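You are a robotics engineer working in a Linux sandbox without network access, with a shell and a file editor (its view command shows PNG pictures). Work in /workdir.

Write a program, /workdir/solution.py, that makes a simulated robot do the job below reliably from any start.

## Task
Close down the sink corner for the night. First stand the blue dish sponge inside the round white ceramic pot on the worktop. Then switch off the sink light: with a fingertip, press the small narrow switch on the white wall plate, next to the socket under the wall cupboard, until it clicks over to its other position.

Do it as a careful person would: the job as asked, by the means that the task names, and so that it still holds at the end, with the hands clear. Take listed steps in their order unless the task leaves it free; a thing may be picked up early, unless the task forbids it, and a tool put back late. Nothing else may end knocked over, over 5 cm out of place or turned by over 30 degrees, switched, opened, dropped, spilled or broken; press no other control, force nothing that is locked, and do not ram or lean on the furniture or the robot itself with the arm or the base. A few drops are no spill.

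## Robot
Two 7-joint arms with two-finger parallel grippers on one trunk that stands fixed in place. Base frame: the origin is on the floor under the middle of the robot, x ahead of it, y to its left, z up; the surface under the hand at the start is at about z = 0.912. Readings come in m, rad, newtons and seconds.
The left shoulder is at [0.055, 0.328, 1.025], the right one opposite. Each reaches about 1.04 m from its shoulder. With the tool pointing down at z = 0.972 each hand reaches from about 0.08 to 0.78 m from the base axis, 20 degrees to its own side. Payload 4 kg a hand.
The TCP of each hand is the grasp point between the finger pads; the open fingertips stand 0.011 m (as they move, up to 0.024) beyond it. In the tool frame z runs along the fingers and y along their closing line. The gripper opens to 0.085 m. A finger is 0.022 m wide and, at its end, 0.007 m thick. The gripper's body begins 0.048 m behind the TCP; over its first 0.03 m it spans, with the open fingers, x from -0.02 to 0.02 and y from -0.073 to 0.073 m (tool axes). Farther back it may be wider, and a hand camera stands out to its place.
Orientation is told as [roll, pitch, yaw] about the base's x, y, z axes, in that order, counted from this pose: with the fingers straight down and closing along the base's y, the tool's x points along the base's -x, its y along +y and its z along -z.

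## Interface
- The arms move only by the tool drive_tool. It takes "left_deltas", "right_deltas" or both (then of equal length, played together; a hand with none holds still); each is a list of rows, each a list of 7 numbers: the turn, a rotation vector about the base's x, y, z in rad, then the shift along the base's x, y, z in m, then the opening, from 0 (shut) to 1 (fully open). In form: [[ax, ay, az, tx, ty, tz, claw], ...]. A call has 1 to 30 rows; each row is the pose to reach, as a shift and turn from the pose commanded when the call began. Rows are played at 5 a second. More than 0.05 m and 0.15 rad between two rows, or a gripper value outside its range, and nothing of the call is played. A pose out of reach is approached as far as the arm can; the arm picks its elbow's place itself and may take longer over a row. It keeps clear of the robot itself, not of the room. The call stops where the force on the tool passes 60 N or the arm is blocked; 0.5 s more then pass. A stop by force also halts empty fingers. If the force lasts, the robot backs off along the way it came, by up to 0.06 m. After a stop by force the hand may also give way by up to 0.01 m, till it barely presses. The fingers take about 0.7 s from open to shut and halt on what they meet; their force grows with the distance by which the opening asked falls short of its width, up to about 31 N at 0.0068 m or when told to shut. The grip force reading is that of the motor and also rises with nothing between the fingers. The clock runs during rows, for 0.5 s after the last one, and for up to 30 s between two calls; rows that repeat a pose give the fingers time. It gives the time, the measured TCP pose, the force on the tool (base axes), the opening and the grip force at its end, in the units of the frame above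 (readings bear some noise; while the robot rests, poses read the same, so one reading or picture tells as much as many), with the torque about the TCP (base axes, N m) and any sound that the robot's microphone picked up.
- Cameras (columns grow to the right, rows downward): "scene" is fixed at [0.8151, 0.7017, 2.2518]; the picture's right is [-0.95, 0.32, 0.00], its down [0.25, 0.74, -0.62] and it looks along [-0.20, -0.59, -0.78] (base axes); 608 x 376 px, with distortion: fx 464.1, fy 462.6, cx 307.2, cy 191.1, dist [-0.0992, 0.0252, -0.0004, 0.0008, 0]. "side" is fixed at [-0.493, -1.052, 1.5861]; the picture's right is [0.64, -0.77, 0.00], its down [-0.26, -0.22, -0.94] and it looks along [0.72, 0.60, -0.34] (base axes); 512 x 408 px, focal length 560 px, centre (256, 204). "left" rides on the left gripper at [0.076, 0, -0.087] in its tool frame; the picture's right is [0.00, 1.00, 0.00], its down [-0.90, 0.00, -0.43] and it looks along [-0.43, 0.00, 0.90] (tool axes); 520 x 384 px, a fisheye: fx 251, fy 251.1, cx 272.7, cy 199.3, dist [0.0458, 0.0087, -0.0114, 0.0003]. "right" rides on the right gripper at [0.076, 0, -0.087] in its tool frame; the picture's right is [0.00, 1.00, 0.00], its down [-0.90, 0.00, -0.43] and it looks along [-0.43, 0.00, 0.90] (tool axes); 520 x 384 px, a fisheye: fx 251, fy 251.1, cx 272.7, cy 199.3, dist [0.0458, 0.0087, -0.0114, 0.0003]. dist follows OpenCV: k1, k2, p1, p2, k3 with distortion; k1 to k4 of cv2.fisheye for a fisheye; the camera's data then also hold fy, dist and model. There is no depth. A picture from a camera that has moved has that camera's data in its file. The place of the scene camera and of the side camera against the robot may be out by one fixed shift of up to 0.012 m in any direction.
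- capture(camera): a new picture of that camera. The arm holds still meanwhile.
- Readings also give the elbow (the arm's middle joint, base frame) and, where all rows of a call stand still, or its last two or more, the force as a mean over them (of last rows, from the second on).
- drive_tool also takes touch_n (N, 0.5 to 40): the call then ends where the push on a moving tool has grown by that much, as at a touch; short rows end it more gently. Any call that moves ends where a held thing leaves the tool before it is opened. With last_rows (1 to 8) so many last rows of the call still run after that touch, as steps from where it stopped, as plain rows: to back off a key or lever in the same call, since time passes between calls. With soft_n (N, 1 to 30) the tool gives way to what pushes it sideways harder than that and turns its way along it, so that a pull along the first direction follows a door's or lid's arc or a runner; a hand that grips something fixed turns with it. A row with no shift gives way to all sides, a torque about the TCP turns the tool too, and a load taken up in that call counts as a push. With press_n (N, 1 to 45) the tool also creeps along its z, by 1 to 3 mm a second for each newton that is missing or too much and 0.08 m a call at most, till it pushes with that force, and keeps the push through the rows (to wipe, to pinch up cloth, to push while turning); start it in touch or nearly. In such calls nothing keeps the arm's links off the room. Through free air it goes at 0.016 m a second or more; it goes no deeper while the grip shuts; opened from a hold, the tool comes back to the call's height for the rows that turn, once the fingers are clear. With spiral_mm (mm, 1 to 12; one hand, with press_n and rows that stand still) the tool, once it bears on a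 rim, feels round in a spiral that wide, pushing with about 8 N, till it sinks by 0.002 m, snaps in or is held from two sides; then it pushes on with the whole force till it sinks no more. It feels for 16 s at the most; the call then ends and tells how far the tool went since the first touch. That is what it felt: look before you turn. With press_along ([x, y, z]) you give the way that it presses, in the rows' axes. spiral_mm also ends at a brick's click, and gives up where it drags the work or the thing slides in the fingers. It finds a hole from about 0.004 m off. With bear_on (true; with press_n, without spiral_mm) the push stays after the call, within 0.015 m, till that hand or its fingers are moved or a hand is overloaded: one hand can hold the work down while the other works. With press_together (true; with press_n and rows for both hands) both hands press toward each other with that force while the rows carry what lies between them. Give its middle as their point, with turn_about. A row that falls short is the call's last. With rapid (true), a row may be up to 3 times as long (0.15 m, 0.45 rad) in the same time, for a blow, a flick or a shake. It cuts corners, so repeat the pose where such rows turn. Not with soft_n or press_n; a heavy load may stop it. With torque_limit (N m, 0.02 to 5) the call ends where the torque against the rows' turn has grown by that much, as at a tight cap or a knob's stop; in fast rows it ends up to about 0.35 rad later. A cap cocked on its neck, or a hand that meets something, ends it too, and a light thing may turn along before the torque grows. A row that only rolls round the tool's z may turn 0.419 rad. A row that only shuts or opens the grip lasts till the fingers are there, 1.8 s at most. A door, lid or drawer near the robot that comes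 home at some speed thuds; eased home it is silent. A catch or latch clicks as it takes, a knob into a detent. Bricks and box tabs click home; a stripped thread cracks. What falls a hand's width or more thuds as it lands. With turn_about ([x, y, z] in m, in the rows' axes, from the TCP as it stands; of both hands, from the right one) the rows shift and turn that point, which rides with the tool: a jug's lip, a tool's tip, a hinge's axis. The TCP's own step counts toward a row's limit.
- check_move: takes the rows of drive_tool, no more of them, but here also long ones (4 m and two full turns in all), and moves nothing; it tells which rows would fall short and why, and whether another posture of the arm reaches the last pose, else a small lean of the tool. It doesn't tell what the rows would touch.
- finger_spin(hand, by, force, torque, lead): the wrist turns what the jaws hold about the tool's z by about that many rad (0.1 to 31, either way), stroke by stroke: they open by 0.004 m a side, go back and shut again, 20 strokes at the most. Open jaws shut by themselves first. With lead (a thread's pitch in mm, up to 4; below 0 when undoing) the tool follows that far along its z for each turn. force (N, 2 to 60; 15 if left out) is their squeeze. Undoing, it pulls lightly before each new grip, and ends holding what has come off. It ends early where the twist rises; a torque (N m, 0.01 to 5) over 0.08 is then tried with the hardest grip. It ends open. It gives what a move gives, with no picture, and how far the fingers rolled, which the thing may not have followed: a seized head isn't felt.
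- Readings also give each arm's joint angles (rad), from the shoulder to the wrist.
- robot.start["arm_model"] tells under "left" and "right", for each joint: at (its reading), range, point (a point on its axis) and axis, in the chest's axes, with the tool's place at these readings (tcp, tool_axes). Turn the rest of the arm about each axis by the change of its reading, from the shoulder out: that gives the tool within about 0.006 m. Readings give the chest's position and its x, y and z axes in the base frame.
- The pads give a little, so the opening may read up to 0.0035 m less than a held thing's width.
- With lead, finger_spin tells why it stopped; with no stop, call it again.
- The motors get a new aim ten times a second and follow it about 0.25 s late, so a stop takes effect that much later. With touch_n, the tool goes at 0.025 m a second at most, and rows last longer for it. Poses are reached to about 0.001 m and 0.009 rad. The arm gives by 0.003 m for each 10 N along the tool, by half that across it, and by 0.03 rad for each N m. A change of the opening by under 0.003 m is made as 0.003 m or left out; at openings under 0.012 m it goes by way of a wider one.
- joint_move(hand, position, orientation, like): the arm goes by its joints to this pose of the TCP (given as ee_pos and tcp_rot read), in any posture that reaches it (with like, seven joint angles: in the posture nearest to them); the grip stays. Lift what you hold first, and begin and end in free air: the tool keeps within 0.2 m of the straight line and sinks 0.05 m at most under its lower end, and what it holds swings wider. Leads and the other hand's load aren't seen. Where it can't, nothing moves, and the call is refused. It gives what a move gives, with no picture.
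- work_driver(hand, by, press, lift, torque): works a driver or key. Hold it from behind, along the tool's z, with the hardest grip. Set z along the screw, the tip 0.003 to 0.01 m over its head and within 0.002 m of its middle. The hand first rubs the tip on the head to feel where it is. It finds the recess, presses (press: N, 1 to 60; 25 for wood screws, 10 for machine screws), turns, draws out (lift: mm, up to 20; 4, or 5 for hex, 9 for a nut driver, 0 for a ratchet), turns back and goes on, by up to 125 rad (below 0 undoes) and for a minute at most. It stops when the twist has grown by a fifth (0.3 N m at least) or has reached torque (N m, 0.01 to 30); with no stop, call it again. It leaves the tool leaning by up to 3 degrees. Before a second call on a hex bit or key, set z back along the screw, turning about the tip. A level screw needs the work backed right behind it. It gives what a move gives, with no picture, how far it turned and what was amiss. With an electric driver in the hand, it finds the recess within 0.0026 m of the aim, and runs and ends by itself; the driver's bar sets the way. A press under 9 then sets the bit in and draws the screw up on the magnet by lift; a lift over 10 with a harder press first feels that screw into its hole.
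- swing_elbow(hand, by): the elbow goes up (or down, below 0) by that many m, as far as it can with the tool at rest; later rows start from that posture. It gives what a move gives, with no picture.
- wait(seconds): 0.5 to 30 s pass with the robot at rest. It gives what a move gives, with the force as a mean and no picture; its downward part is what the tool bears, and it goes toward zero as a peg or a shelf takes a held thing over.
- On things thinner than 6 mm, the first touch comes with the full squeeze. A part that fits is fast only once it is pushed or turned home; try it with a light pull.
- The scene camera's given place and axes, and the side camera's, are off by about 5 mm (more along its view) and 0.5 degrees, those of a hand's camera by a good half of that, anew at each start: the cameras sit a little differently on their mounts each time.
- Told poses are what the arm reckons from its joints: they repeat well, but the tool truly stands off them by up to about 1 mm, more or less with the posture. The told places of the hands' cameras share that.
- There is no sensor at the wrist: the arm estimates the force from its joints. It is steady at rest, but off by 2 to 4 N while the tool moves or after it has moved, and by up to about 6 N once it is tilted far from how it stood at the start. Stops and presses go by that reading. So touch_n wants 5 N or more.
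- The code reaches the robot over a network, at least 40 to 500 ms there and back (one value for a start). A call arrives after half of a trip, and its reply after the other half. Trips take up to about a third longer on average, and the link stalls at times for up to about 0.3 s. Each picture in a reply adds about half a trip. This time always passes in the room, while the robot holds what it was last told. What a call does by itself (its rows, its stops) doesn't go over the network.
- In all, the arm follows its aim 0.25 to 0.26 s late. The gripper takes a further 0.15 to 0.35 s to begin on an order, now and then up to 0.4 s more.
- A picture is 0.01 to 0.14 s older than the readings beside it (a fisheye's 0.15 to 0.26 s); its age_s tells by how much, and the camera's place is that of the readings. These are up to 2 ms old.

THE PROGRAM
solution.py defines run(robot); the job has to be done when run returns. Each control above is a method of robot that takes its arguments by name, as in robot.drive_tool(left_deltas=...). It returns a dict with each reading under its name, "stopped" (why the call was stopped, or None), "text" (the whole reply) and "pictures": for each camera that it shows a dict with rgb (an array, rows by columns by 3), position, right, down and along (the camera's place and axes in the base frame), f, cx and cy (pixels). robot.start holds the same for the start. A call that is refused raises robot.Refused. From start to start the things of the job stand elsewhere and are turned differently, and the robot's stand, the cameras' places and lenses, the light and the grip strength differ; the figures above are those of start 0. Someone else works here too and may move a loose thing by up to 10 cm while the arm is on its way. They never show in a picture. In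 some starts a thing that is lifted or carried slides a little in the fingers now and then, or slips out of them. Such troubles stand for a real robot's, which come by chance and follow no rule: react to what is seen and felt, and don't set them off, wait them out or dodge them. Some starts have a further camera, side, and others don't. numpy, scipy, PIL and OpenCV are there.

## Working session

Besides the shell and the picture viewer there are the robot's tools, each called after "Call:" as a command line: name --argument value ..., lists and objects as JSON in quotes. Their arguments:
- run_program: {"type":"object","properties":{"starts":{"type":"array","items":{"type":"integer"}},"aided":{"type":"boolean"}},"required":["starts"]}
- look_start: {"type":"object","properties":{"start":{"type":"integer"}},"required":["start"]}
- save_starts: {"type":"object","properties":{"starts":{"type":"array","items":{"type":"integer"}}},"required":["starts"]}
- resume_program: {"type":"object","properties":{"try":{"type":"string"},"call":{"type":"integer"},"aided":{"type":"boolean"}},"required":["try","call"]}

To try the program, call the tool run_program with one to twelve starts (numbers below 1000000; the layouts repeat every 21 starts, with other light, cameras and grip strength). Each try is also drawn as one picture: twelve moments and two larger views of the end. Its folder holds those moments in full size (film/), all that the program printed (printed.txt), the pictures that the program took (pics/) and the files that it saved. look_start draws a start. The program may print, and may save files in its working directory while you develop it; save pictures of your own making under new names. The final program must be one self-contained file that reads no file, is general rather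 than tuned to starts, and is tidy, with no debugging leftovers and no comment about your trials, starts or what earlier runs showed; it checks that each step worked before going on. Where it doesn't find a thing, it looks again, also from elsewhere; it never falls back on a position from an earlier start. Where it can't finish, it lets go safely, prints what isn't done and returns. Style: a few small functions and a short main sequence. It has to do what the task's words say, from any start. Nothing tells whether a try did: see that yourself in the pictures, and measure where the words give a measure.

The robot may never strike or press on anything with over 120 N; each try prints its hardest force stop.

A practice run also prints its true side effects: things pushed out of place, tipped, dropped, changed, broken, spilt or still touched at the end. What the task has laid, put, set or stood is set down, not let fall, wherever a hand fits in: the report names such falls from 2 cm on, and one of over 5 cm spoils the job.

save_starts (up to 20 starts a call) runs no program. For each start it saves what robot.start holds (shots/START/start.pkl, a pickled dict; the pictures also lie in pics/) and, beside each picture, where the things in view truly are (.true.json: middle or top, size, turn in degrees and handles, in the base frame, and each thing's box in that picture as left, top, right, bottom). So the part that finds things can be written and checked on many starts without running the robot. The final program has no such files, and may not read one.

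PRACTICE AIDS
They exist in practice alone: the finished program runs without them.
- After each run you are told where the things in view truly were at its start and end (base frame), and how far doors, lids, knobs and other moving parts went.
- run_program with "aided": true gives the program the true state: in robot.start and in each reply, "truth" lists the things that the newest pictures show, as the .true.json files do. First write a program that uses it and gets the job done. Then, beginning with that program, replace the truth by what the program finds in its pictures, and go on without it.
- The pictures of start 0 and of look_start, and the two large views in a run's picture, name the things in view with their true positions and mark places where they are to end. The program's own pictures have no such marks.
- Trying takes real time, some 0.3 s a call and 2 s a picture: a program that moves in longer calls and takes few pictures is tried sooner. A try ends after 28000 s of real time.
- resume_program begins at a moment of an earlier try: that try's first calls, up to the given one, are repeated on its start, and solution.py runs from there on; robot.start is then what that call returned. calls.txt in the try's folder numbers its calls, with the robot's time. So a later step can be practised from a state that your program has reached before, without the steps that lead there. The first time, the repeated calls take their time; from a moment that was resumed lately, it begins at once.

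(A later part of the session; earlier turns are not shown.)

View /workdir/runs/017_start2113/film.png

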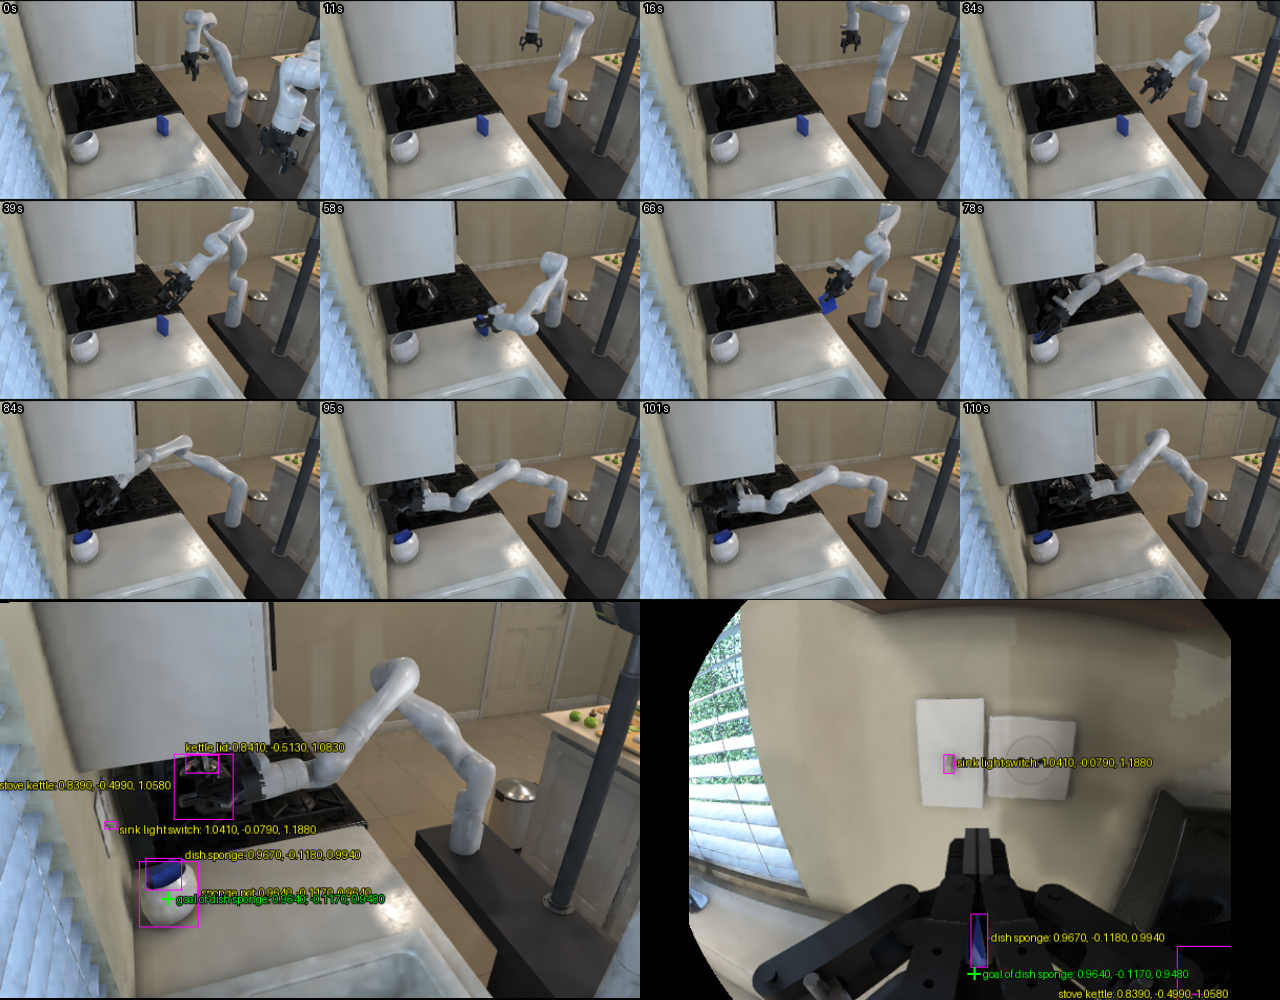

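View /workdir/runs/017_start2115/film.png

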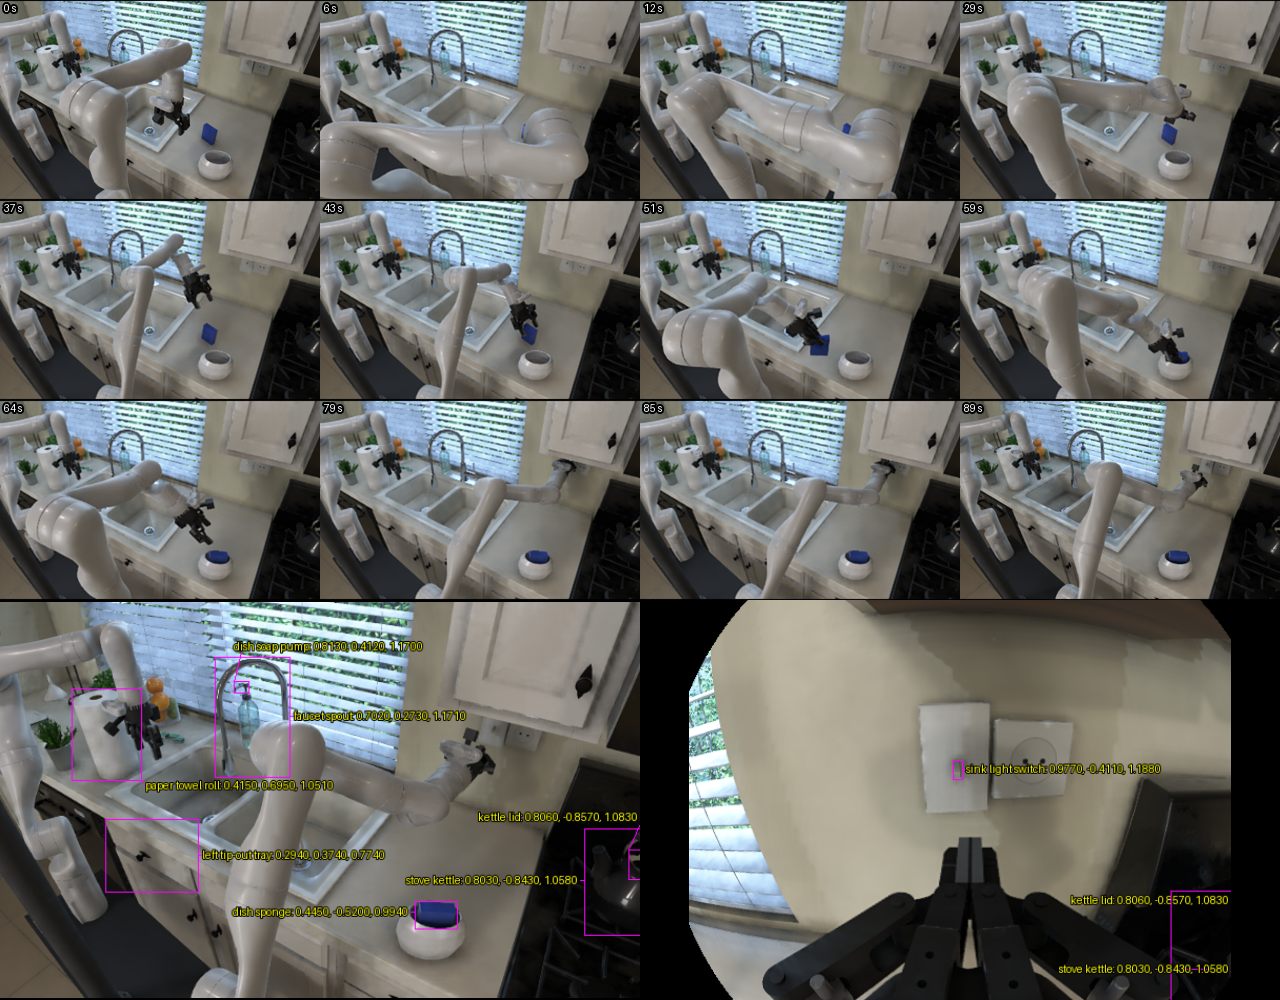

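Call:
run_program --starts '[7741,19306,58212,90437,133979,248816,377503,504928,612344,745071,838659,951287]'

```text
start 7741: the program ran to its end; ended at 91 s after 42 calls; force stops 0; side effects: none; picture: runs/018_start7741/film.png
truly, at the start (base frame, m): dish sponge middle [0.585, -0.172, 0.958]; sponge pot top [0.964, -0.117, 0.948], turned -139.0 degrees; sink light switch middle [1.041, -0.079, 1.197], turned to 25.0 degrees (shut -25.0, open 25.0); burner grate middle [0.568, -0.488, 0.931], turned -88.0 degrees; front left burner knob middle [0.409, -0.469, 0.832], turned to 0.0 degrees (shut 0.0, open 160.0); right tip-out tray middle [0.428, 0.27, 0.774], turned to -0.0 degrees (shut 0.0, open 42.0); rear left burner knob middle [0.412, -0.564, 0.832], turned to 0.0 degrees (shut 0.0, open 160.0); kettle lid middle [0.841, -0.513, 1.083], turned -80.0 degrees; stove kettle middle [0.839, -0.499, 1.058], turned -80.0 degrees; burner grate middle [0.839, -0.499, 0.931], turned -88.0 degrees; top kitchen drawer middle [0.617, -0.138, 0.764], slid to 0.0 (shut 0.0, open 0.36)
truly, at the end (base frame, m): dish sponge middle [0.964, -0.115, 0.994]; sponge pot top [0.964, -0.117, 0.948], turned -139.0 degrees; sink light switch middle [1.041, -0.079, 1.188], turned to -25.0 degrees (shut -25.0, open 25.0); sponge pot middle [0.964, -0.117, 0.964], turned -139.0 degrees; kettle lid middle [0.841, -0.513, 1.083], turned -80.0 degrees; stove kettle middle [0.839, -0.499, 1.058], turned -80.0 degrees
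truly, parts that move: sink light switch turns from -25 (shut) to 25 (open) degrees: 25 at the start, -25 to 25 on the way, -25 at the end; front left burner knob turns from 0 (shut) to 160 (open) degrees: 0 at the start, 0 to 0 on the way, 0 at the end; right tip-out tray turns from 0 (shut) to 42 (open) degrees: -0 at the start, -0 to -0 on the way, -0 at the end; rear left burner knob turns from 0 (shut) to 160 (open) degrees: 0 at the start, 0 to 0 on the way, 0 at the end; top kitchen drawer slides from 0 (shut) to 360 (open) mm: 0 at the start, 0 to 0 on the way, 0 at the end; oven knob turns from 0 (shut) to 270 (open) degrees: 0 at the start, 0 to 0 on the way, 0 at the end; second kitchen drawer slides from 0 (shut) to 360 (open) mm: 0 at the start, 0 to 0 on the way, 0 at the end
Done: the sponge stands in the pot and the switch has clicked over.

start 19306: the program ran to its end; ended at 80 s after 39 calls; force stops 0; side effects: none; picture: runs/018_start19306/film.png
truly, at the start (base frame, m): dish sponge middle [0.213, -0.63, 0.958]; sponge pot top [0.712, -0.473, 0.948], turned 95.0 degrees; paper towel roll middle [0.386, 0.592, 1.051], turned -90.0 degrees; faucet spout middle [0.6, 0.145, 1.171], turned to 0.0 degrees (shut -10.0, open 85.0); dish soap pump middle [0.723, 0.273, 1.17], slid to -0.0 (shut 0.0, open 0.016); dish soap bottle middle [0.734, 0.273, 1.03], turned -90.0 degrees; burner grate middle [0.326, -0.957, 0.931], turned -90.0 degrees; dishwasher tablet middle [0.617, 0.564, 0.919], turned -66.0 degrees; left tip-out tray middle [0.203, 0.284, 0.774], turned to -0.0 degrees (shut 0.0, open 42.0); front left burner knob middle [0.167, -0.934, 0.832], turned to 0.0 degrees (shut 0.0, open 160.0); top kitchen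 drawer middle [0.384, -0.609, 0.764], slid to 0.0 (shut 0.0, open 0.36); dishwasher tablet middle [0.629, 0.609, 0.919], turned -78.0 degrees
truly, at the end (base frame, m): dish sponge middle [0.714, -0.471, 0.994]; sponge pot top [0.712, -0.473, 0.948], turned 95.0 degrees; sink light switch middle [0.809, -0.561, 1.188], turned to -25.0 degrees (shut -25.0, open 25.0); sponge pot middle [0.712, -0.473, 0.964], turned 95.0 degrees; paper towel roll middle [0.386, 0.592, 1.051], turned -90.0 degrees; faucet spout middle [0.6, 0.145, 1.171], turned to 0.0 degrees (shut -10.0, open 85.0); dish soap pump middle [0.723, 0.273, 1.17], slid to -0.0 (shut 0.0, open 0.016); dish soap bottle middle [0.734, 0.273, 1.03], turned -90.0 degrees; dishwasher tablet middle [0.617, 0.564, 0.919], turned -66.0 degrees; left tip-out tray middle [0.203, 0.284, 0.774], turned to -0.0 degrees (shut 0.0, open 42.0); dishwasher tablet middle [0.629, 0.609, 0.919], turned -78.0 degrees; kettle lid middle [0.598, -0.99, 1.083], turned -82.0 degrees
truly, parts that move: faucet spout turns from -10 (shut) to 85 (open) degrees: 0 at the start, 0 to 0 on the way, 0 at the end; dish soap pump slides from 0 (shut) to 16 (open) mm: -0 at the start, -0 to -0 on the way, -0 at the end; left tip-out tray turns from 0 (shut) to 42 (open) degrees: -0 at the start, -0 to -0 on the way, -0 at the end; front left burner knob turns from 0 (shut) to 160 (open) degrees: 0 at the start, 0 to 0 on the way, 0 at the end; top kitchen drawer slides from 0 (shut) to 360 (open) mm: 0 at the start, 0 to 0 on the way, 0 at the end; right tip-out tray turns from 0 (shut) to 42 (open) degrees: -0 at the start, -0 to -0 on the way, -0 at the end; sink light switch turns from -25 (shut) to 25 (open) degrees: 25 at the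 start, -25 to 25 on the way, -25 at the end; second kitchen drawer slides from 0 (shut) to 360 (open) mm: 0 at the start, 0 to 0 on the way, 0 at the end
Done: the sponge stands in the pot and the switch has clicked over.

start 58212: the program ran to its end; ended at 91 s after 40 calls; force stops 0; side effects: none; picture: runs/018_start58212/film.png
truly, at the start (base frame, m): dish sponge middle [0.365, -0.621, 0.958]; sink light switch middle [0.821, -0.477, 1.197], turned to 25.0 degrees (shut -25.0, open 25.0); burner grate middle [0.301, -0.824, 0.931], turned -95.0 degrees; faucet spout middle [0.681, 0.246, 1.171], turned to 0.0 degrees (shut -10.0, open 85.0); front left burner knob middle [0.146, -0.786, 0.832], turned to 0.0 degrees (shut 0.0, open 160.0); rear left burner knob middle [0.137, -0.88, 0.832], turned to 0.0 degrees (shut 0.0, open 160.0); left tip-out tray middle [0.299, 0.423, 0.774], turned to -0.0 degrees (shut 0.0, open 42.0); paper towel roll middle [0.593, 0.705, 1.051], turned -95.0 degrees; dish soap pump middle [0.816, 0.362, 1.17], slid to -0.0 (shut 0.0, open 0.016)
truly, at the end (base frame, m): dish sponge middle [0.593, -0.59, 0.994]; sink light switch middle [0.821, -0.477, 1.188], turned to -25.0 degrees (shut -25.0, open 25.0); sponge pot middle [0.595, -0.592, 0.964], turned -120.0 degrees; faucet spout middle [0.681, 0.246, 1.171], turned to 0.0 degrees (shut -10.0, open 85.0); left tip-out tray middle [0.299, 0.423, 0.774], turned to -0.0 degrees (shut 0.0, open 42.0); paper towel roll middle [0.593, 0.705, 1.051], turned -95.0 degrees; stove kettle middle [0.568, -0.869, 1.058], turned -87.0 degrees; dish soap pump middle [0.816, 0.362, 1.17], slid to -0.0 (shut 0.0, open 0.016)
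truly, parts that move: sink light switch turns from -25 (shut) to 25 (open) degrees: 25 at the start, -25 to 25 on the way, -25 at the end; faucet spout turns from -10 (shut) to 85 (open) degrees: 0 at the start, 0 to 0 on the way, 0 at the end; front left burner knob turns from 0 (shut) to 160 (open) degrees: 0 at the start, 0 to 0 on the way, 0 at the end; rear left burner knob turns from 0 (shut) to 160 (open) degrees: 0 at the start, 0 to 0 on the way, 0 at the end; left tip-out tray turns from 0 (shut) to 42 (open) degrees: -0 at the start, -0 to -0 on the way, -0 at the end; dish soap pump slides from 0 (shut) to 16 (open) mm: -0 at the start, -0 to -0 on the way, -0 at the end; top kitchen drawer slides from 0 (shut) to 360 (open) mm: 0 at the start, 0 to 0 on the way, 0 at the end; second kitchen drawer slides from 0 (shut) to 360 (open) mm: 0 at the start, 0 to 0 on the way, 0 at the end
Done: the sponge stands in the pot and the switch has clicked over.

start 90437: the program ran to its end; ended at 87 s after 40 calls; force stops 0; side effects: none; picture: runs/018_start90437/film.png
truly, at the start (base frame, m): dish sponge middle [0.536, -0.066, 0.958]; sink light switch middle [0.976, -0.038, 1.197], turned to 25.0 degrees (shut -25.0, open 25.0); burner grate middle [0.451, -0.377, 0.931], turned -96.0 degrees; front left burner knob middle [0.296, -0.336, 0.832], turned to 0.0 degrees (shut 0.0, open 160.0); rear left burner knob middle [0.285, -0.43, 0.832], turned to 0.0 degrees (shut 0.0, open 160.0); right tip-out tray middle [0.418, 0.393, 0.774], turned to -0.0 degrees (shut 0.0, open 42.0); kettle lid middle [0.717, -0.44, 1.083], turned -88.0 degrees; stove kettle middle [0.717, -0.426, 1.058], turned -88.0 degrees; oven knob middle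 [0.271, -0.569, 0.832], turned to 0.0 degrees (shut 0.0, open 270.0); burner grate middle [0.717, -0.426, 0.931], turned -96.0 degrees; sponge pot middle [0.695, -0.113, 0.964], turned 162.0 degrees
truly, at the end (base frame, m): dish sponge middle [0.695, -0.112, 0.994]; sink light switch middle [0.976, -0.038, 1.188], turned to -25.0 degrees (shut -25.0, open 25.0); sponge pot middle [0.695, -0.113, 0.964], turned 162.0 degrees; kettle lid middle [0.717, -0.44, 1.083], turned -88.0 degrees; stove kettle middle [0.717, -0.426, 1.058], turned -88.0 degrees; burner grate middle [0.717, -0.426, 0.931], turned -96.0 degrees
truly, parts that move: sink light switch turns from -25 (shut) to 25 (open) degrees: 25 at the start, -25 to 25 on the way, -25 at the end; front left burner knob turns from 0 (shut) to 160 (open) degrees: 0 at the start, 0 to 0 on the way, 0 at the end; rear left burner knob turns from 0 (shut) to 160 (open) degrees: 0 at the start, 0 to 0 on the way, 0 at the end; right tip-out tray turns from 0 (shut) to 42 (open) degrees: -0 at the start, -0 to -0 on the way, -0 at the end; oven knob turns from 0 (shut) to 270 (open) degrees: 0 at the start, 0 to 0 on the way, 0 at the end; rear right burner knob turns from 0 (shut) to 160 (open) degrees: 0 at the start, 0 to 0 on the way, 0 at the end; front right burner knob turns from 0 (shut) to 160 (open) degrees: 0 at the start, 0 to 0 on the way, 0 at the end; top kitchen drawer slides from 0 (shut) to 360 (open) mm: 0 at the start, 0 to 0 on the way, 0 at the end
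Done: the sponge stands in the pot and the switch has clicked over.

start 133979: the program ran to its end; ended at 85 s after 41 calls; force stops 0; side effects: none; picture: runs/018_start133979/film.png
truly, at the start (base frame, m): dish sponge middle [0.276, -0.526, 0.958]; sponge pot top [0.693, -0.451, 0.948], turned 81.0 degrees; sink light switch middle [0.798, -0.559, 1.197], turned to 25.0 degrees (shut -25.0, open 25.0); paper towel roll middle [0.438, 0.625, 1.051], turned -94.0 degrees; faucet spout middle [0.642, 0.161, 1.171], turned to 0.0 degrees (shut -10.0, open 85.0); burner grate middle [0.287, -0.918, 0.931], turned -94.0 degrees; left tip-out tray middle [0.257, 0.329, 0.774], turned to -0.0 degrees (shut 0.0, open 42.0); front left burner knob middle [0.13, -0.883, 0.832], turned to 0.0 degrees (shut 0.0, open 160.0); dish soap pump middle [0.774, 0.28, 1.17], slid to -0.0 (shut 0.0, open 0.016); top kitchen drawer middle [0.371, -0.575, 0.764], slid to 0.0 (shut 0.0, open 0.36); dish soap bottle middle [0.785, 0.279, 1.03], turned -94.0 degrees; rear left burner knob middle [0.124, -0.978, 0.832], turned to 0.0 degrees (shut 0.0, open 160.0)
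truly, at the end (base frame, m): dish sponge middle [0.697, -0.453, 0.994]; sponge pot top [0.693, -0.451, 0.948], turned 81.0 degrees; sink light switch middle [0.798, -0.559, 1.188], turned to -25.0 degrees (shut -25.0, open 25.0); sponge pot middle [0.693, -0.451, 0.964], turned 81.0 degrees; paper towel roll middle [0.438, 0.625, 1.051], turned -94.0 degrees; faucet spout middle [0.642, 0.161, 1.171], turned to 0.0 degrees (shut -10.0, open 85.0); left tip-out tray middle [0.257, 0.329, 0.774], turned to -0.0 degrees (shut 0.0, open 42.0); dish soap pump middle [0.774, 0.28, 1.17], slid to -0.0 (shut 0.0, open 0.016); dish soap bottle middle [0.785, 0.279, 1.03], turned -94.0 degrees; stove kettle middle [0.555, -0.956, 1.058], turned -86.0 degrees
truly, parts that move: sink light switch turns from -25 (shut) to 25 (open) degrees: 25 at the start, -25 to 25 on the way, -25 at the end; faucet spout turns from -10 (shut) to 85 (open) degrees: 0 at the start, 0 to 0 on the way, 0 at the end; left tip-out tray turns from 0 (shut) to 42 (open) degrees: -0 at the start, -0 to -0 on the way, -0 at the end; front left burner knob turns from 0 (shut) to 160 (open) degrees: 0 at the start, 0 to 0 on the way, 0 at the end; dish soap pump slides from 0 (shut) to 16 (open) mm: -0 at the start, -0 to -0 on the way, -0 at the end; top kitchen drawer slides from 0 (shut) to 360 (open) mm: 0 at the start, 0 to 0 on the way, 0 at the end; rear left burner knob turns from 0 (shut) to 160 (open) degrees: 0 at the start, 0 to 0 on the way, 0 at the end; right tip-out tray turns from 0 (shut) to 42 (open) degrees: -0 at the start, -0 to -0 on the way, -0 at the end
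Done: the sponge stands in the pot and the switch has clicked over.

start 248816: the program ran to its end; ended at 82 s after 42 calls; force stops 0; side effects: none; picture: runs/018_start248816/film.png
truly, at the start (base frame, m): dish sponge middle [0.36, -0.477, 0.958]; sponge pot top [0.555, -0.471, 0.948], turned 163.0 degrees; sink light switch middle [0.953, -0.361, 1.197], turned to 25.0 degrees (shut -25.0, open 25.0); faucet spout middle [0.72, 0.337, 1.171], turned to 0.0 degrees (shut -10.0, open 85.0); front left burner knob middle [0.324, -0.756, 0.832], turned to 0.0 degrees (shut 0.0, open 160.0); left tip-out tray middle [0.319, 0.463, 0.774], turned to -0.0 degrees (shut 0.0, open 42.0); burner grate middle [0.484, -0.774, 0.931], turned -88.0 degrees; rear left burner knob middle [0.328, -0.851, 0.832], turned to 0.0 degrees (shut 0.0, open 160.0)
truly, at the end (base frame, m): dish sponge middle [0.557, -0.471, 0.994]; sink light switch middle [0.953, -0.361, 1.188], turned to -25.0 degrees (shut -25.0, open 25.0); sponge pot middle [0.555, -0.471, 0.964], turned 163.0 degrees; paper towel roll middle [0.471, 0.776, 1.051], turned -88.0 degrees; kettle lid middle [0.757, -0.797, 1.083], turned -80.0 degrees; stove kettle middle [0.754, -0.783, 1.058], turned -80.0 degrees
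truly, parts that move: sink light switch turns from -25 (shut) to 25 (open) degrees: 25 at the start, -25 to 25 on the way, -25 at the end; faucet spout turns from -10 (shut) to 85 (open) degrees: 0 at the start, 0 to 0 on the way, 0 at the end; front left burner knob turns from 0 (shut) to 160 (open) degrees: 0 at the start, 0 to 0 on the way, 0 at the end; left tip-out tray turns from 0 (shut) to 42 (open) degrees: -0 at the start, -0 to -0 on the way, -0 at the end; rear left burner knob turns from 0 (shut) to 160 (open) degrees: 0 at the start, 0 to 0 on the way, 0 at the end; top kitchen drawer slides from 0 (shut) to 360 (open) mm: 0 at the start, 0 to 0 on the way, 0 at the end; second kitchen drawer slides from 0 (shut) to 360 (open) mm: 0 at the start, 0 to 0 on the way, 0 at the end
Done: the sponge stands in the pot and the switch has clicked over.

start 377503: the program ran to its end; ended at 81 s after 39 calls; force stops 0; side effects: none; picture: runs/018_start377503/film.png
truly, at the start (base frame, m): dish sponge middle [0.213, -0.63, 0.958]; sponge pot top [0.712, -0.473, 0.948], turned 95.0 degrees; paper towel roll middle [0.386, 0.592, 1.051], turned -90.0 degrees; faucet spout middle [0.6, 0.145, 1.171], turned to 0.0 degrees (shut -10.0, open 85.0); dish soap pump middle [0.723, 0.273, 1.17], slid to -0.0 (shut 0.0, open 0.016); dish soap bottle middle [0.734, 0.273, 1.03], turned -90.0 degrees; dishwasher tablet middle [0.617, 0.564, 0.919], turned -66.0 degrees; left tip-out tray middle [0.203, 0.284, 0.774], turned to -0.0 degrees (shut 0.0, open 42.0); sponge pot middle [0.712, -0.473, 0.964], turned 95.0 degrees; right tip-out tray middle [0.206, -0.196, 0.774], turned to -0.0 degrees (shut 0.0, open 42.0); dishwasher tablet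 middle [0.629, 0.609, 0.919], turned -78.0 degrees
truly, at the end (base frame, m): dish sponge middle [0.716, -0.473, 0.994]; sponge pot top [0.712, -0.473, 0.948], turned 95.0 degrees; sink light switch middle [0.809, -0.561, 1.188], turned to -25.0 degrees (shut -25.0, open 25.0); sponge pot middle [0.712, -0.473, 0.964], turned 95.0 degrees; paper towel roll middle [0.386, 0.592, 1.051], turned -90.0 degrees; faucet spout middle [0.6, 0.145, 1.171], turned to 0.0 degrees (shut -10.0, open 85.0); dish soap pump middle [0.723, 0.273, 1.17], slid to -0.0 (shut 0.0, open 0.016); dish soap bottle middle [0.734, 0.273, 1.03], turned -90.0 degrees; dishwasher tablet middle [0.617, 0.564, 0.919], turned -66.0 degrees; left tip-out tray middle [0.203, 0.284, 0.774], turned to -0.0 degrees (shut 0.0, open 42.0); dishwasher tablet middle [0.629, 0.609, 0.919], turned -78.0 degrees
truly, parts that move: faucet spout turns from -10 (shut) to 85 (open) degrees: 0 at the start, 0 to 0 on the way, 0 at the end; dish soap pump slides from 0 (shut) to 16 (open) mm: -0 at the start, -0 to -0 on the way, -0 at the end; left tip-out tray turns from 0 (shut) to 42 (open) degrees: -0 at the start, -0 to -0 on the way, -0 at the end; right tip-out tray turns from 0 (shut) to 42 (open) degrees: -0 at the start, -0 to -0 on the way, -0 at the end; top kitchen drawer slides from 0 (shut) to 360 (open) mm: 0 at the start, 0 to 0 on the way, 0 at the end; sink light switch turns from -25 (shut) to 25 (open) degrees: 25 at the start, -25 to 25 on the way, -25 at the end; second kitchen drawer slides from 0 (shut) to 360 (open) mm: 0 at the start, 0 to 0 on the way, 0 at the end; rear left burner knob turns from 0 (shut) to 160 (open) degrees: 0 at the start, 0 to 0 on the way, 0 at the end
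Done: the sponge stands in the pot and the switch has clicked over.

start 504928: the program ran to its end; ended at 92 s after 39 calls; force stops 0; side effects: none; picture: runs/018_start504928/film.png
truly, at the start (base frame, m): dish sponge middle [0.318, -0.449, 0.958]; paper towel roll middle [0.564, 0.617, 1.051], turned -95.0 degrees; left tip-out tray middle [0.365, 0.326, 0.774], turned to -0.0 degrees (shut 0.0, open 42.0); sponge pot middle [0.662, -0.542, 0.964], turned 119.0 degrees; right tip-out tray middle [0.323, -0.152, 0.774], turned to -0.0 degrees (shut 0.0, open 42.0); faucet spout middle [0.746, 0.151, 1.171], turned to 0.0 degrees (shut -10.0, open 85.0); top kitchen drawer middle [0.462, -0.58, 0.764], slid to 0.0 (shut 0.0, open 0.36)
truly, at the end (base frame, m): dish sponge middle [0.664, -0.539, 0.994]; sink light switch middle [0.89, -0.572, 1.188], turned to -25.0 degrees (shut -25.0, open 25.0); sponge pot middle [0.662, -0.542, 0.964], turned 119.0 degrees; paper towel roll middle [0.564, 0.617, 1.051], turned -95.0 degrees; left tip-out tray middle [0.365, 0.326, 0.774], turned to -0.0 degrees (shut 0.0, open 42.0); faucet spout middle [0.746, 0.151, 1.171], turned to 0.0 degrees (shut -10.0, open 85.0); kettle lid middle [0.64, -0.979, 1.083], turned -87.0 degrees; stove kettle middle [0.639, -0.965, 1.058], turned -87.0 degrees
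truly, parts that move: left tip-out tray turns from 0 (shut) to 42 (open) degrees: -0 at the start, -0 to -0 on the way, -0 at the end; right tip-out tray turns from 0 (shut) to 42 (open) degrees: -0 at the start, -0 to -0 on the way, -0 at the end; faucet spout turns from -10 (shut) to 85 (open) degrees: 0 at the start, 0 to 0 on the way, 0 at the end; top kitchen drawer slides from 0 (shut) to 360 (open) mm: 0 at the start, 0 to 0 on the way, 0 at the end; front left burner knob turns from 0 (shut) to 160 (open) degrees: 0 at the start, 0 to 0 on the way, 0 at the end; sink light switch turns from -25 (shut) to 25 (open) degrees: 25 at the start, -25 to 25 on the way, -25 at the end; second kitchen drawer slides from 0 (shut) to 360 (open) mm: 0 at the start, 0 to 0 on the way, 0 at the end
Done: the sponge stands in the pot and the switch has clicked over.

start 612344: the program ran to its end; ended at 88 s after 41 calls; force stops 0; side effects: none; picture: runs/018_start612344/film.png
truly, at the start (base frame, m): dish sponge middle [0.551, -0.111, 0.958]; sponge pot top [0.865, 0.107, 0.948], turned 16.0 degrees; sink light switch middle [1.023, 0.033, 1.197], turned to 25.0 degrees (shut -25.0, open 25.0); burner grate middle [0.549, -0.374, 0.931], turned -88.0 degrees; front left burner knob middle [0.39, -0.354, 0.832], turned to 0.0 degrees (shut 0.0, open 160.0); rear left burner knob middle [0.392, -0.449, 0.832], turned to 0.0 degrees (shut 0.0, open 160.0); right tip-out tray middle [0.412, 0.385, 0.774], turned to -0.0 degrees (shut 0.0, open 42.0); oven knob middle [0.396, -0.588, 0.832], turned to 0.0 degrees (shut 0.0, open 270.0)
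truly, at the end (base frame, m): dish sponge middle [0.866, 0.105, 0.994]; sponge pot top [0.865, 0.107, 0.948], turned 16.0 degrees; sink light switch middle [1.023, 0.033, 1.188], turned to -25.0 degrees (shut -25.0, open 25.0); sponge pot middle [0.865, 0.107, 0.964], turned 16.0 degrees; oven knob middle [0.396, -0.588, 0.832], turned to 0.0 degrees (shut 0.0, open 270.0); rear right burner knob middle [0.4, -0.727, 0.832], turned to 0.0 degrees (shut 0.0, open 160.0)
truly, parts that move: sink light switch turns from -25 (shut) to 25 (open) degrees: 25 at the start, -25 to 25 on the way, -25 at the end; front left burner knob turns from 0 (shut) to 160 (open) degrees: 0 at the start, 0 to 0 on the way, 0 at the end; rear left burner knob turns from 0 (shut) to 160 (open) degrees: 0 at the start, 0 to 0 on the way, 0 at the end; right tip-out tray turns from 0 (shut) to 42 (open) degrees: -0 at the start, -0 to -0 on the way, -0 at the end; oven knob turns from 0 (shut) to 270 (open) degrees: 0 at the start, 0 to 0 on the way, 0 at the end; rear right burner knob turns from 0 (shut) to 160 (open) degrees: 0 at the start, 0 to 0 on the way, 0 at the end; top kitchen drawer slides from 0 (shut) to 360 (open) mm: 0 at the start, 0 to 0 on the way, 0 at the end; second kitchen drawer slides from 0 (shut) to 360 (open) mm: 0 at the start, 0 to 0 on the way, 0 at the end
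Done: the sponge stands in the pot and the switch has clicked over.

start 745071: the program ran to its end; ended at 91 s after 42 calls; force stops 0; side effects: none; picture: runs/018_start745071/film.png
truly, at the start (base frame, m): dish sponge middle [0.49, -0.313, 0.958]; sink light switch middle [0.863, -0.35, 1.197], turned to 25.0 degrees (shut -25.0, open 25.0); faucet spout middle [0.629, 0.348, 1.171], turned to 0.0 degrees (shut -10.0, open 85.0); sponge pot middle [0.587, -0.51, 0.964], turned 23.0 degrees; top kitchen drawer middle [0.439, -0.413, 0.764], slid to 0.0 (shut 0.0, open 0.36); dish soap pump middle [0.748, 0.481, 1.17], slid to -0.0 (shut 0.0, open 0.016); left tip-out tray middle [0.228, 0.474, 0.774], turned to -0.0 degrees (shut 0.0, open 42.0); faucet lever middle [0.754, 0.213, 0.996], turned to 0.0 degrees (shut 0.0, open 50.0); dish soap bottle middle [0.758, 0.482, 1.03], turned -88.0 degrees
truly, at the end (base frame, m): dish sponge middle [0.589, -0.509, 0.994]; sink light switch middle [0.863, -0.35, 1.188], turned to -25.0 degrees (shut -25.0, open 25.0); sponge pot middle [0.587, -0.51, 0.964], turned 23.0 degrees; paper towel roll middle [0.394, 0.788, 1.051], turned -88.0 degrees; left tip-out tray middle [0.228, 0.474, 0.774], turned to -0.0 degrees (shut 0.0, open 42.0); kettle lid middle [0.666, -0.786, 1.083], turned -80.0 degrees; stove kettle middle [0.663, -0.772, 1.058], turned -80.0 degrees; potted rosemary middle [0.286, 0.984, 1.015], turned -88.0 degrees
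truly, parts that move: sink light switch turns from -25 (shut) to 25 (open) degrees: 25 at the start, -25 to 25 on the way, -25 at the end; faucet spout turns from -10 (shut) to 85 (open) degrees: 0 at the start, 0 to 0 on the way, 0 at the end; top kitchen drawer slides from 0 (shut) to 360 (open) mm: 0 at the start, 0 to 0 on the way, 0 at the end; dish soap pump slides from 0 (shut) to 16 (open) mm: -0 at the start, -0 to -0 on the way, -0 at the end; left tip-out tray turns from 0 (shut) to 42 (open) degrees: -0 at the start, -0 to -0 on the way, -0 at the end; faucet lever turns from 0 (shut) to 50 (open) degrees: 0 at the start, 0 to 0 on the way, 0 at the end; second kitchen drawer slides from 0 (shut) to 360 (open) mm: 0 at the start, 0 to 0 on the way, 0 at the end; right tip-out tray turns from 0 (shut) to 42 (open) degrees: -0 at the start, -0 to -0 on the way, -0 at the end
Done: the sponge stands in the pot and the switch has clicked over.

start 838659: the program ran to its end; ended at 86 s after 41 calls; force stops 0; side effects: none; picture: runs/018_start838659/film.png
truly, at the start (base frame, m): dish sponge middle [0.474, -0.668, 0.958]; sink light switch middle [0.936, -0.467, 1.197], turned to 25.0 degrees (shut -25.0, open 25.0); paper towel roll middle [0.38, 0.645, 1.051], turned -85.0 degrees; faucet spout middle [0.671, 0.22, 1.171], turned to 0.0 degrees (shut -10.0, open 85.0); left tip-out tray middle [0.265, 0.327, 0.774], turned to -0.0 degrees (shut 0.0, open 42.0); front left burner knob middle [0.326, -0.89, 0.832], turned to 0.0 degrees (shut 0.0, open 160.0); dish soap pump middle [0.784, 0.358, 1.17], slid to -0.0 (shut 0.0, open 0.016); dish soap bottle middle [0.794, 0.359, 1.03], turned -85.0 degrees; burner grate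 middle [0.486, -0.901, 0.931], turned -85.0 degrees
truly, at the end (base frame, m): dish sponge middle [0.54, -0.402, 0.994]; sink light switch middle [0.936, -0.467, 1.188], turned to -25.0 degrees (shut -25.0, open 25.0); paper towel roll middle [0.38, 0.645, 1.051], turned -85.0 degrees; faucet spout middle [0.671, 0.22, 1.171], turned to 0.0 degrees (shut -10.0, open 85.0); sponge pot middle [0.539, -0.403, 0.964], turned 15.0 degrees; left tip-out tray middle [0.265, 0.327, 0.774], turned to -0.0 degrees (shut 0.0, open 42.0); dish soap pump middle [0.784, 0.358, 1.17], slid to -0.0 (shut 0.0, open 0.016); dish soap bottle middle [0.794, 0.359, 1.03], turned -85.0 degrees; kettle lid middle [0.76, -0.912, 1.083], turned -77.0 degrees; stove kettle middle [0.756, -0.897, 1.058], turned -77.0 degrees
truly, parts that move: sink light switch turns from -25 (shut) to 25 (open) degrees: 25 at the start, -25 to 25 on the way, -25 at the end; faucet spout turns from -10 (shut) to 85 (open) degrees: 0 at the start, 0 to 0 on the way, 0 at the end; left tip-out tray turns from 0 (shut) to 42 (open) degrees: -0 at the start, -0 to -0 on the way, -0 at the end; front left burner knob turns from 0 (shut) to 160 (open) degrees: 0 at the start, 0 to 0 on the way, 0 at the end; dish soap pump slides from 0 (shut) to 16 (open) mm: -0 at the start, -0 to -0 on the way, -0 at the end; right tip-out tray turns from 0 (shut) to 42 (open) degrees: -0 at the start, -0 to -0 on the way, -0 at the end; top kitchen drawer slides from 0 (shut) to 360 (open) mm: 0 at the start, 0 to 0 on the way, 0 at the end
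Done: the sponge stands in the pot and the switch has clicked over.

start 951287: the program ran to its end; ended at 97 s after 42 calls; force stops 0; side effects: none; picture: runs/018_start951287/film.png
truly, at the start (base frame, m): dish sponge middle [0.36, -0.477, 0.958]; sink light switch middle [0.953, -0.361, 1.197], turned to 25.0 degrees (shut -25.0, open 25.0); sponge pot middle [0.555, -0.471, 0.964], turned 163.0 degrees; faucet spout middle [0.72, 0.337, 1.171], turned to 0.0 degrees (shut -10.0, open 85.0); left tip-out tray middle [0.319, 0.463, 0.774], turned to -0.0 degrees (shut 0.0, open 42.0); top kitchen drawer middle [0.53, -0.424, 0.764], slid to 0.0 (shut 0.0, open 0.36)
truly, at the end (base frame, m): dish sponge middle [0.557, -0.472, 0.994]; sink light switch middle [0.953, -0.361, 1.188], turned to -25.0 degrees (shut -25.0, open 25.0); sponge pot middle [0.555, -0.471, 0.964], turned 163.0 degrees; paper towel roll middle [0.471, 0.776, 1.051], turned -88.0 degrees; kettle lid middle [0.757, -0.797, 1.083], turned -80.0 degrees; stove kettle middle [0.754, -0.783, 1.058], turned -80.0 degrees
truly, parts that move: sink light switch turns from -25 (shut) to 25 (open) degrees: 25 at the start, -25 to 25 on the way, -25 at the end; faucet spout turns from -10 (shut) to 85 (open) degrees: 0 at the start, 0 to 0 on the way, 0 at the end; left tip-out tray turns from 0 (shut) to 42 (open) degrees: -0 at the start, -0 to -0 on the way, -0 at the end; top kitchen drawer slides from 0 (shut) to 360 (open) mm: 0 at the start, 0 to 0 on the way, 0 at the end; front left burner knob turns from 0 (shut) to 160 (open) degrees: 0 at the start, 0 to 0 on the way, 0 at the end; rear left burner knob turns from 0 (shut) to 160 (open) degrees: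 0 at the start, 0 to 0 on the way, 0 at the end; second kitchen drawer slides from 0 (shut) to 360 (open) mm: 0 at the start, 0 to 0 on the way, 0 at the end
Done: the sponge stands in the pot and the switch has clicked over.
```

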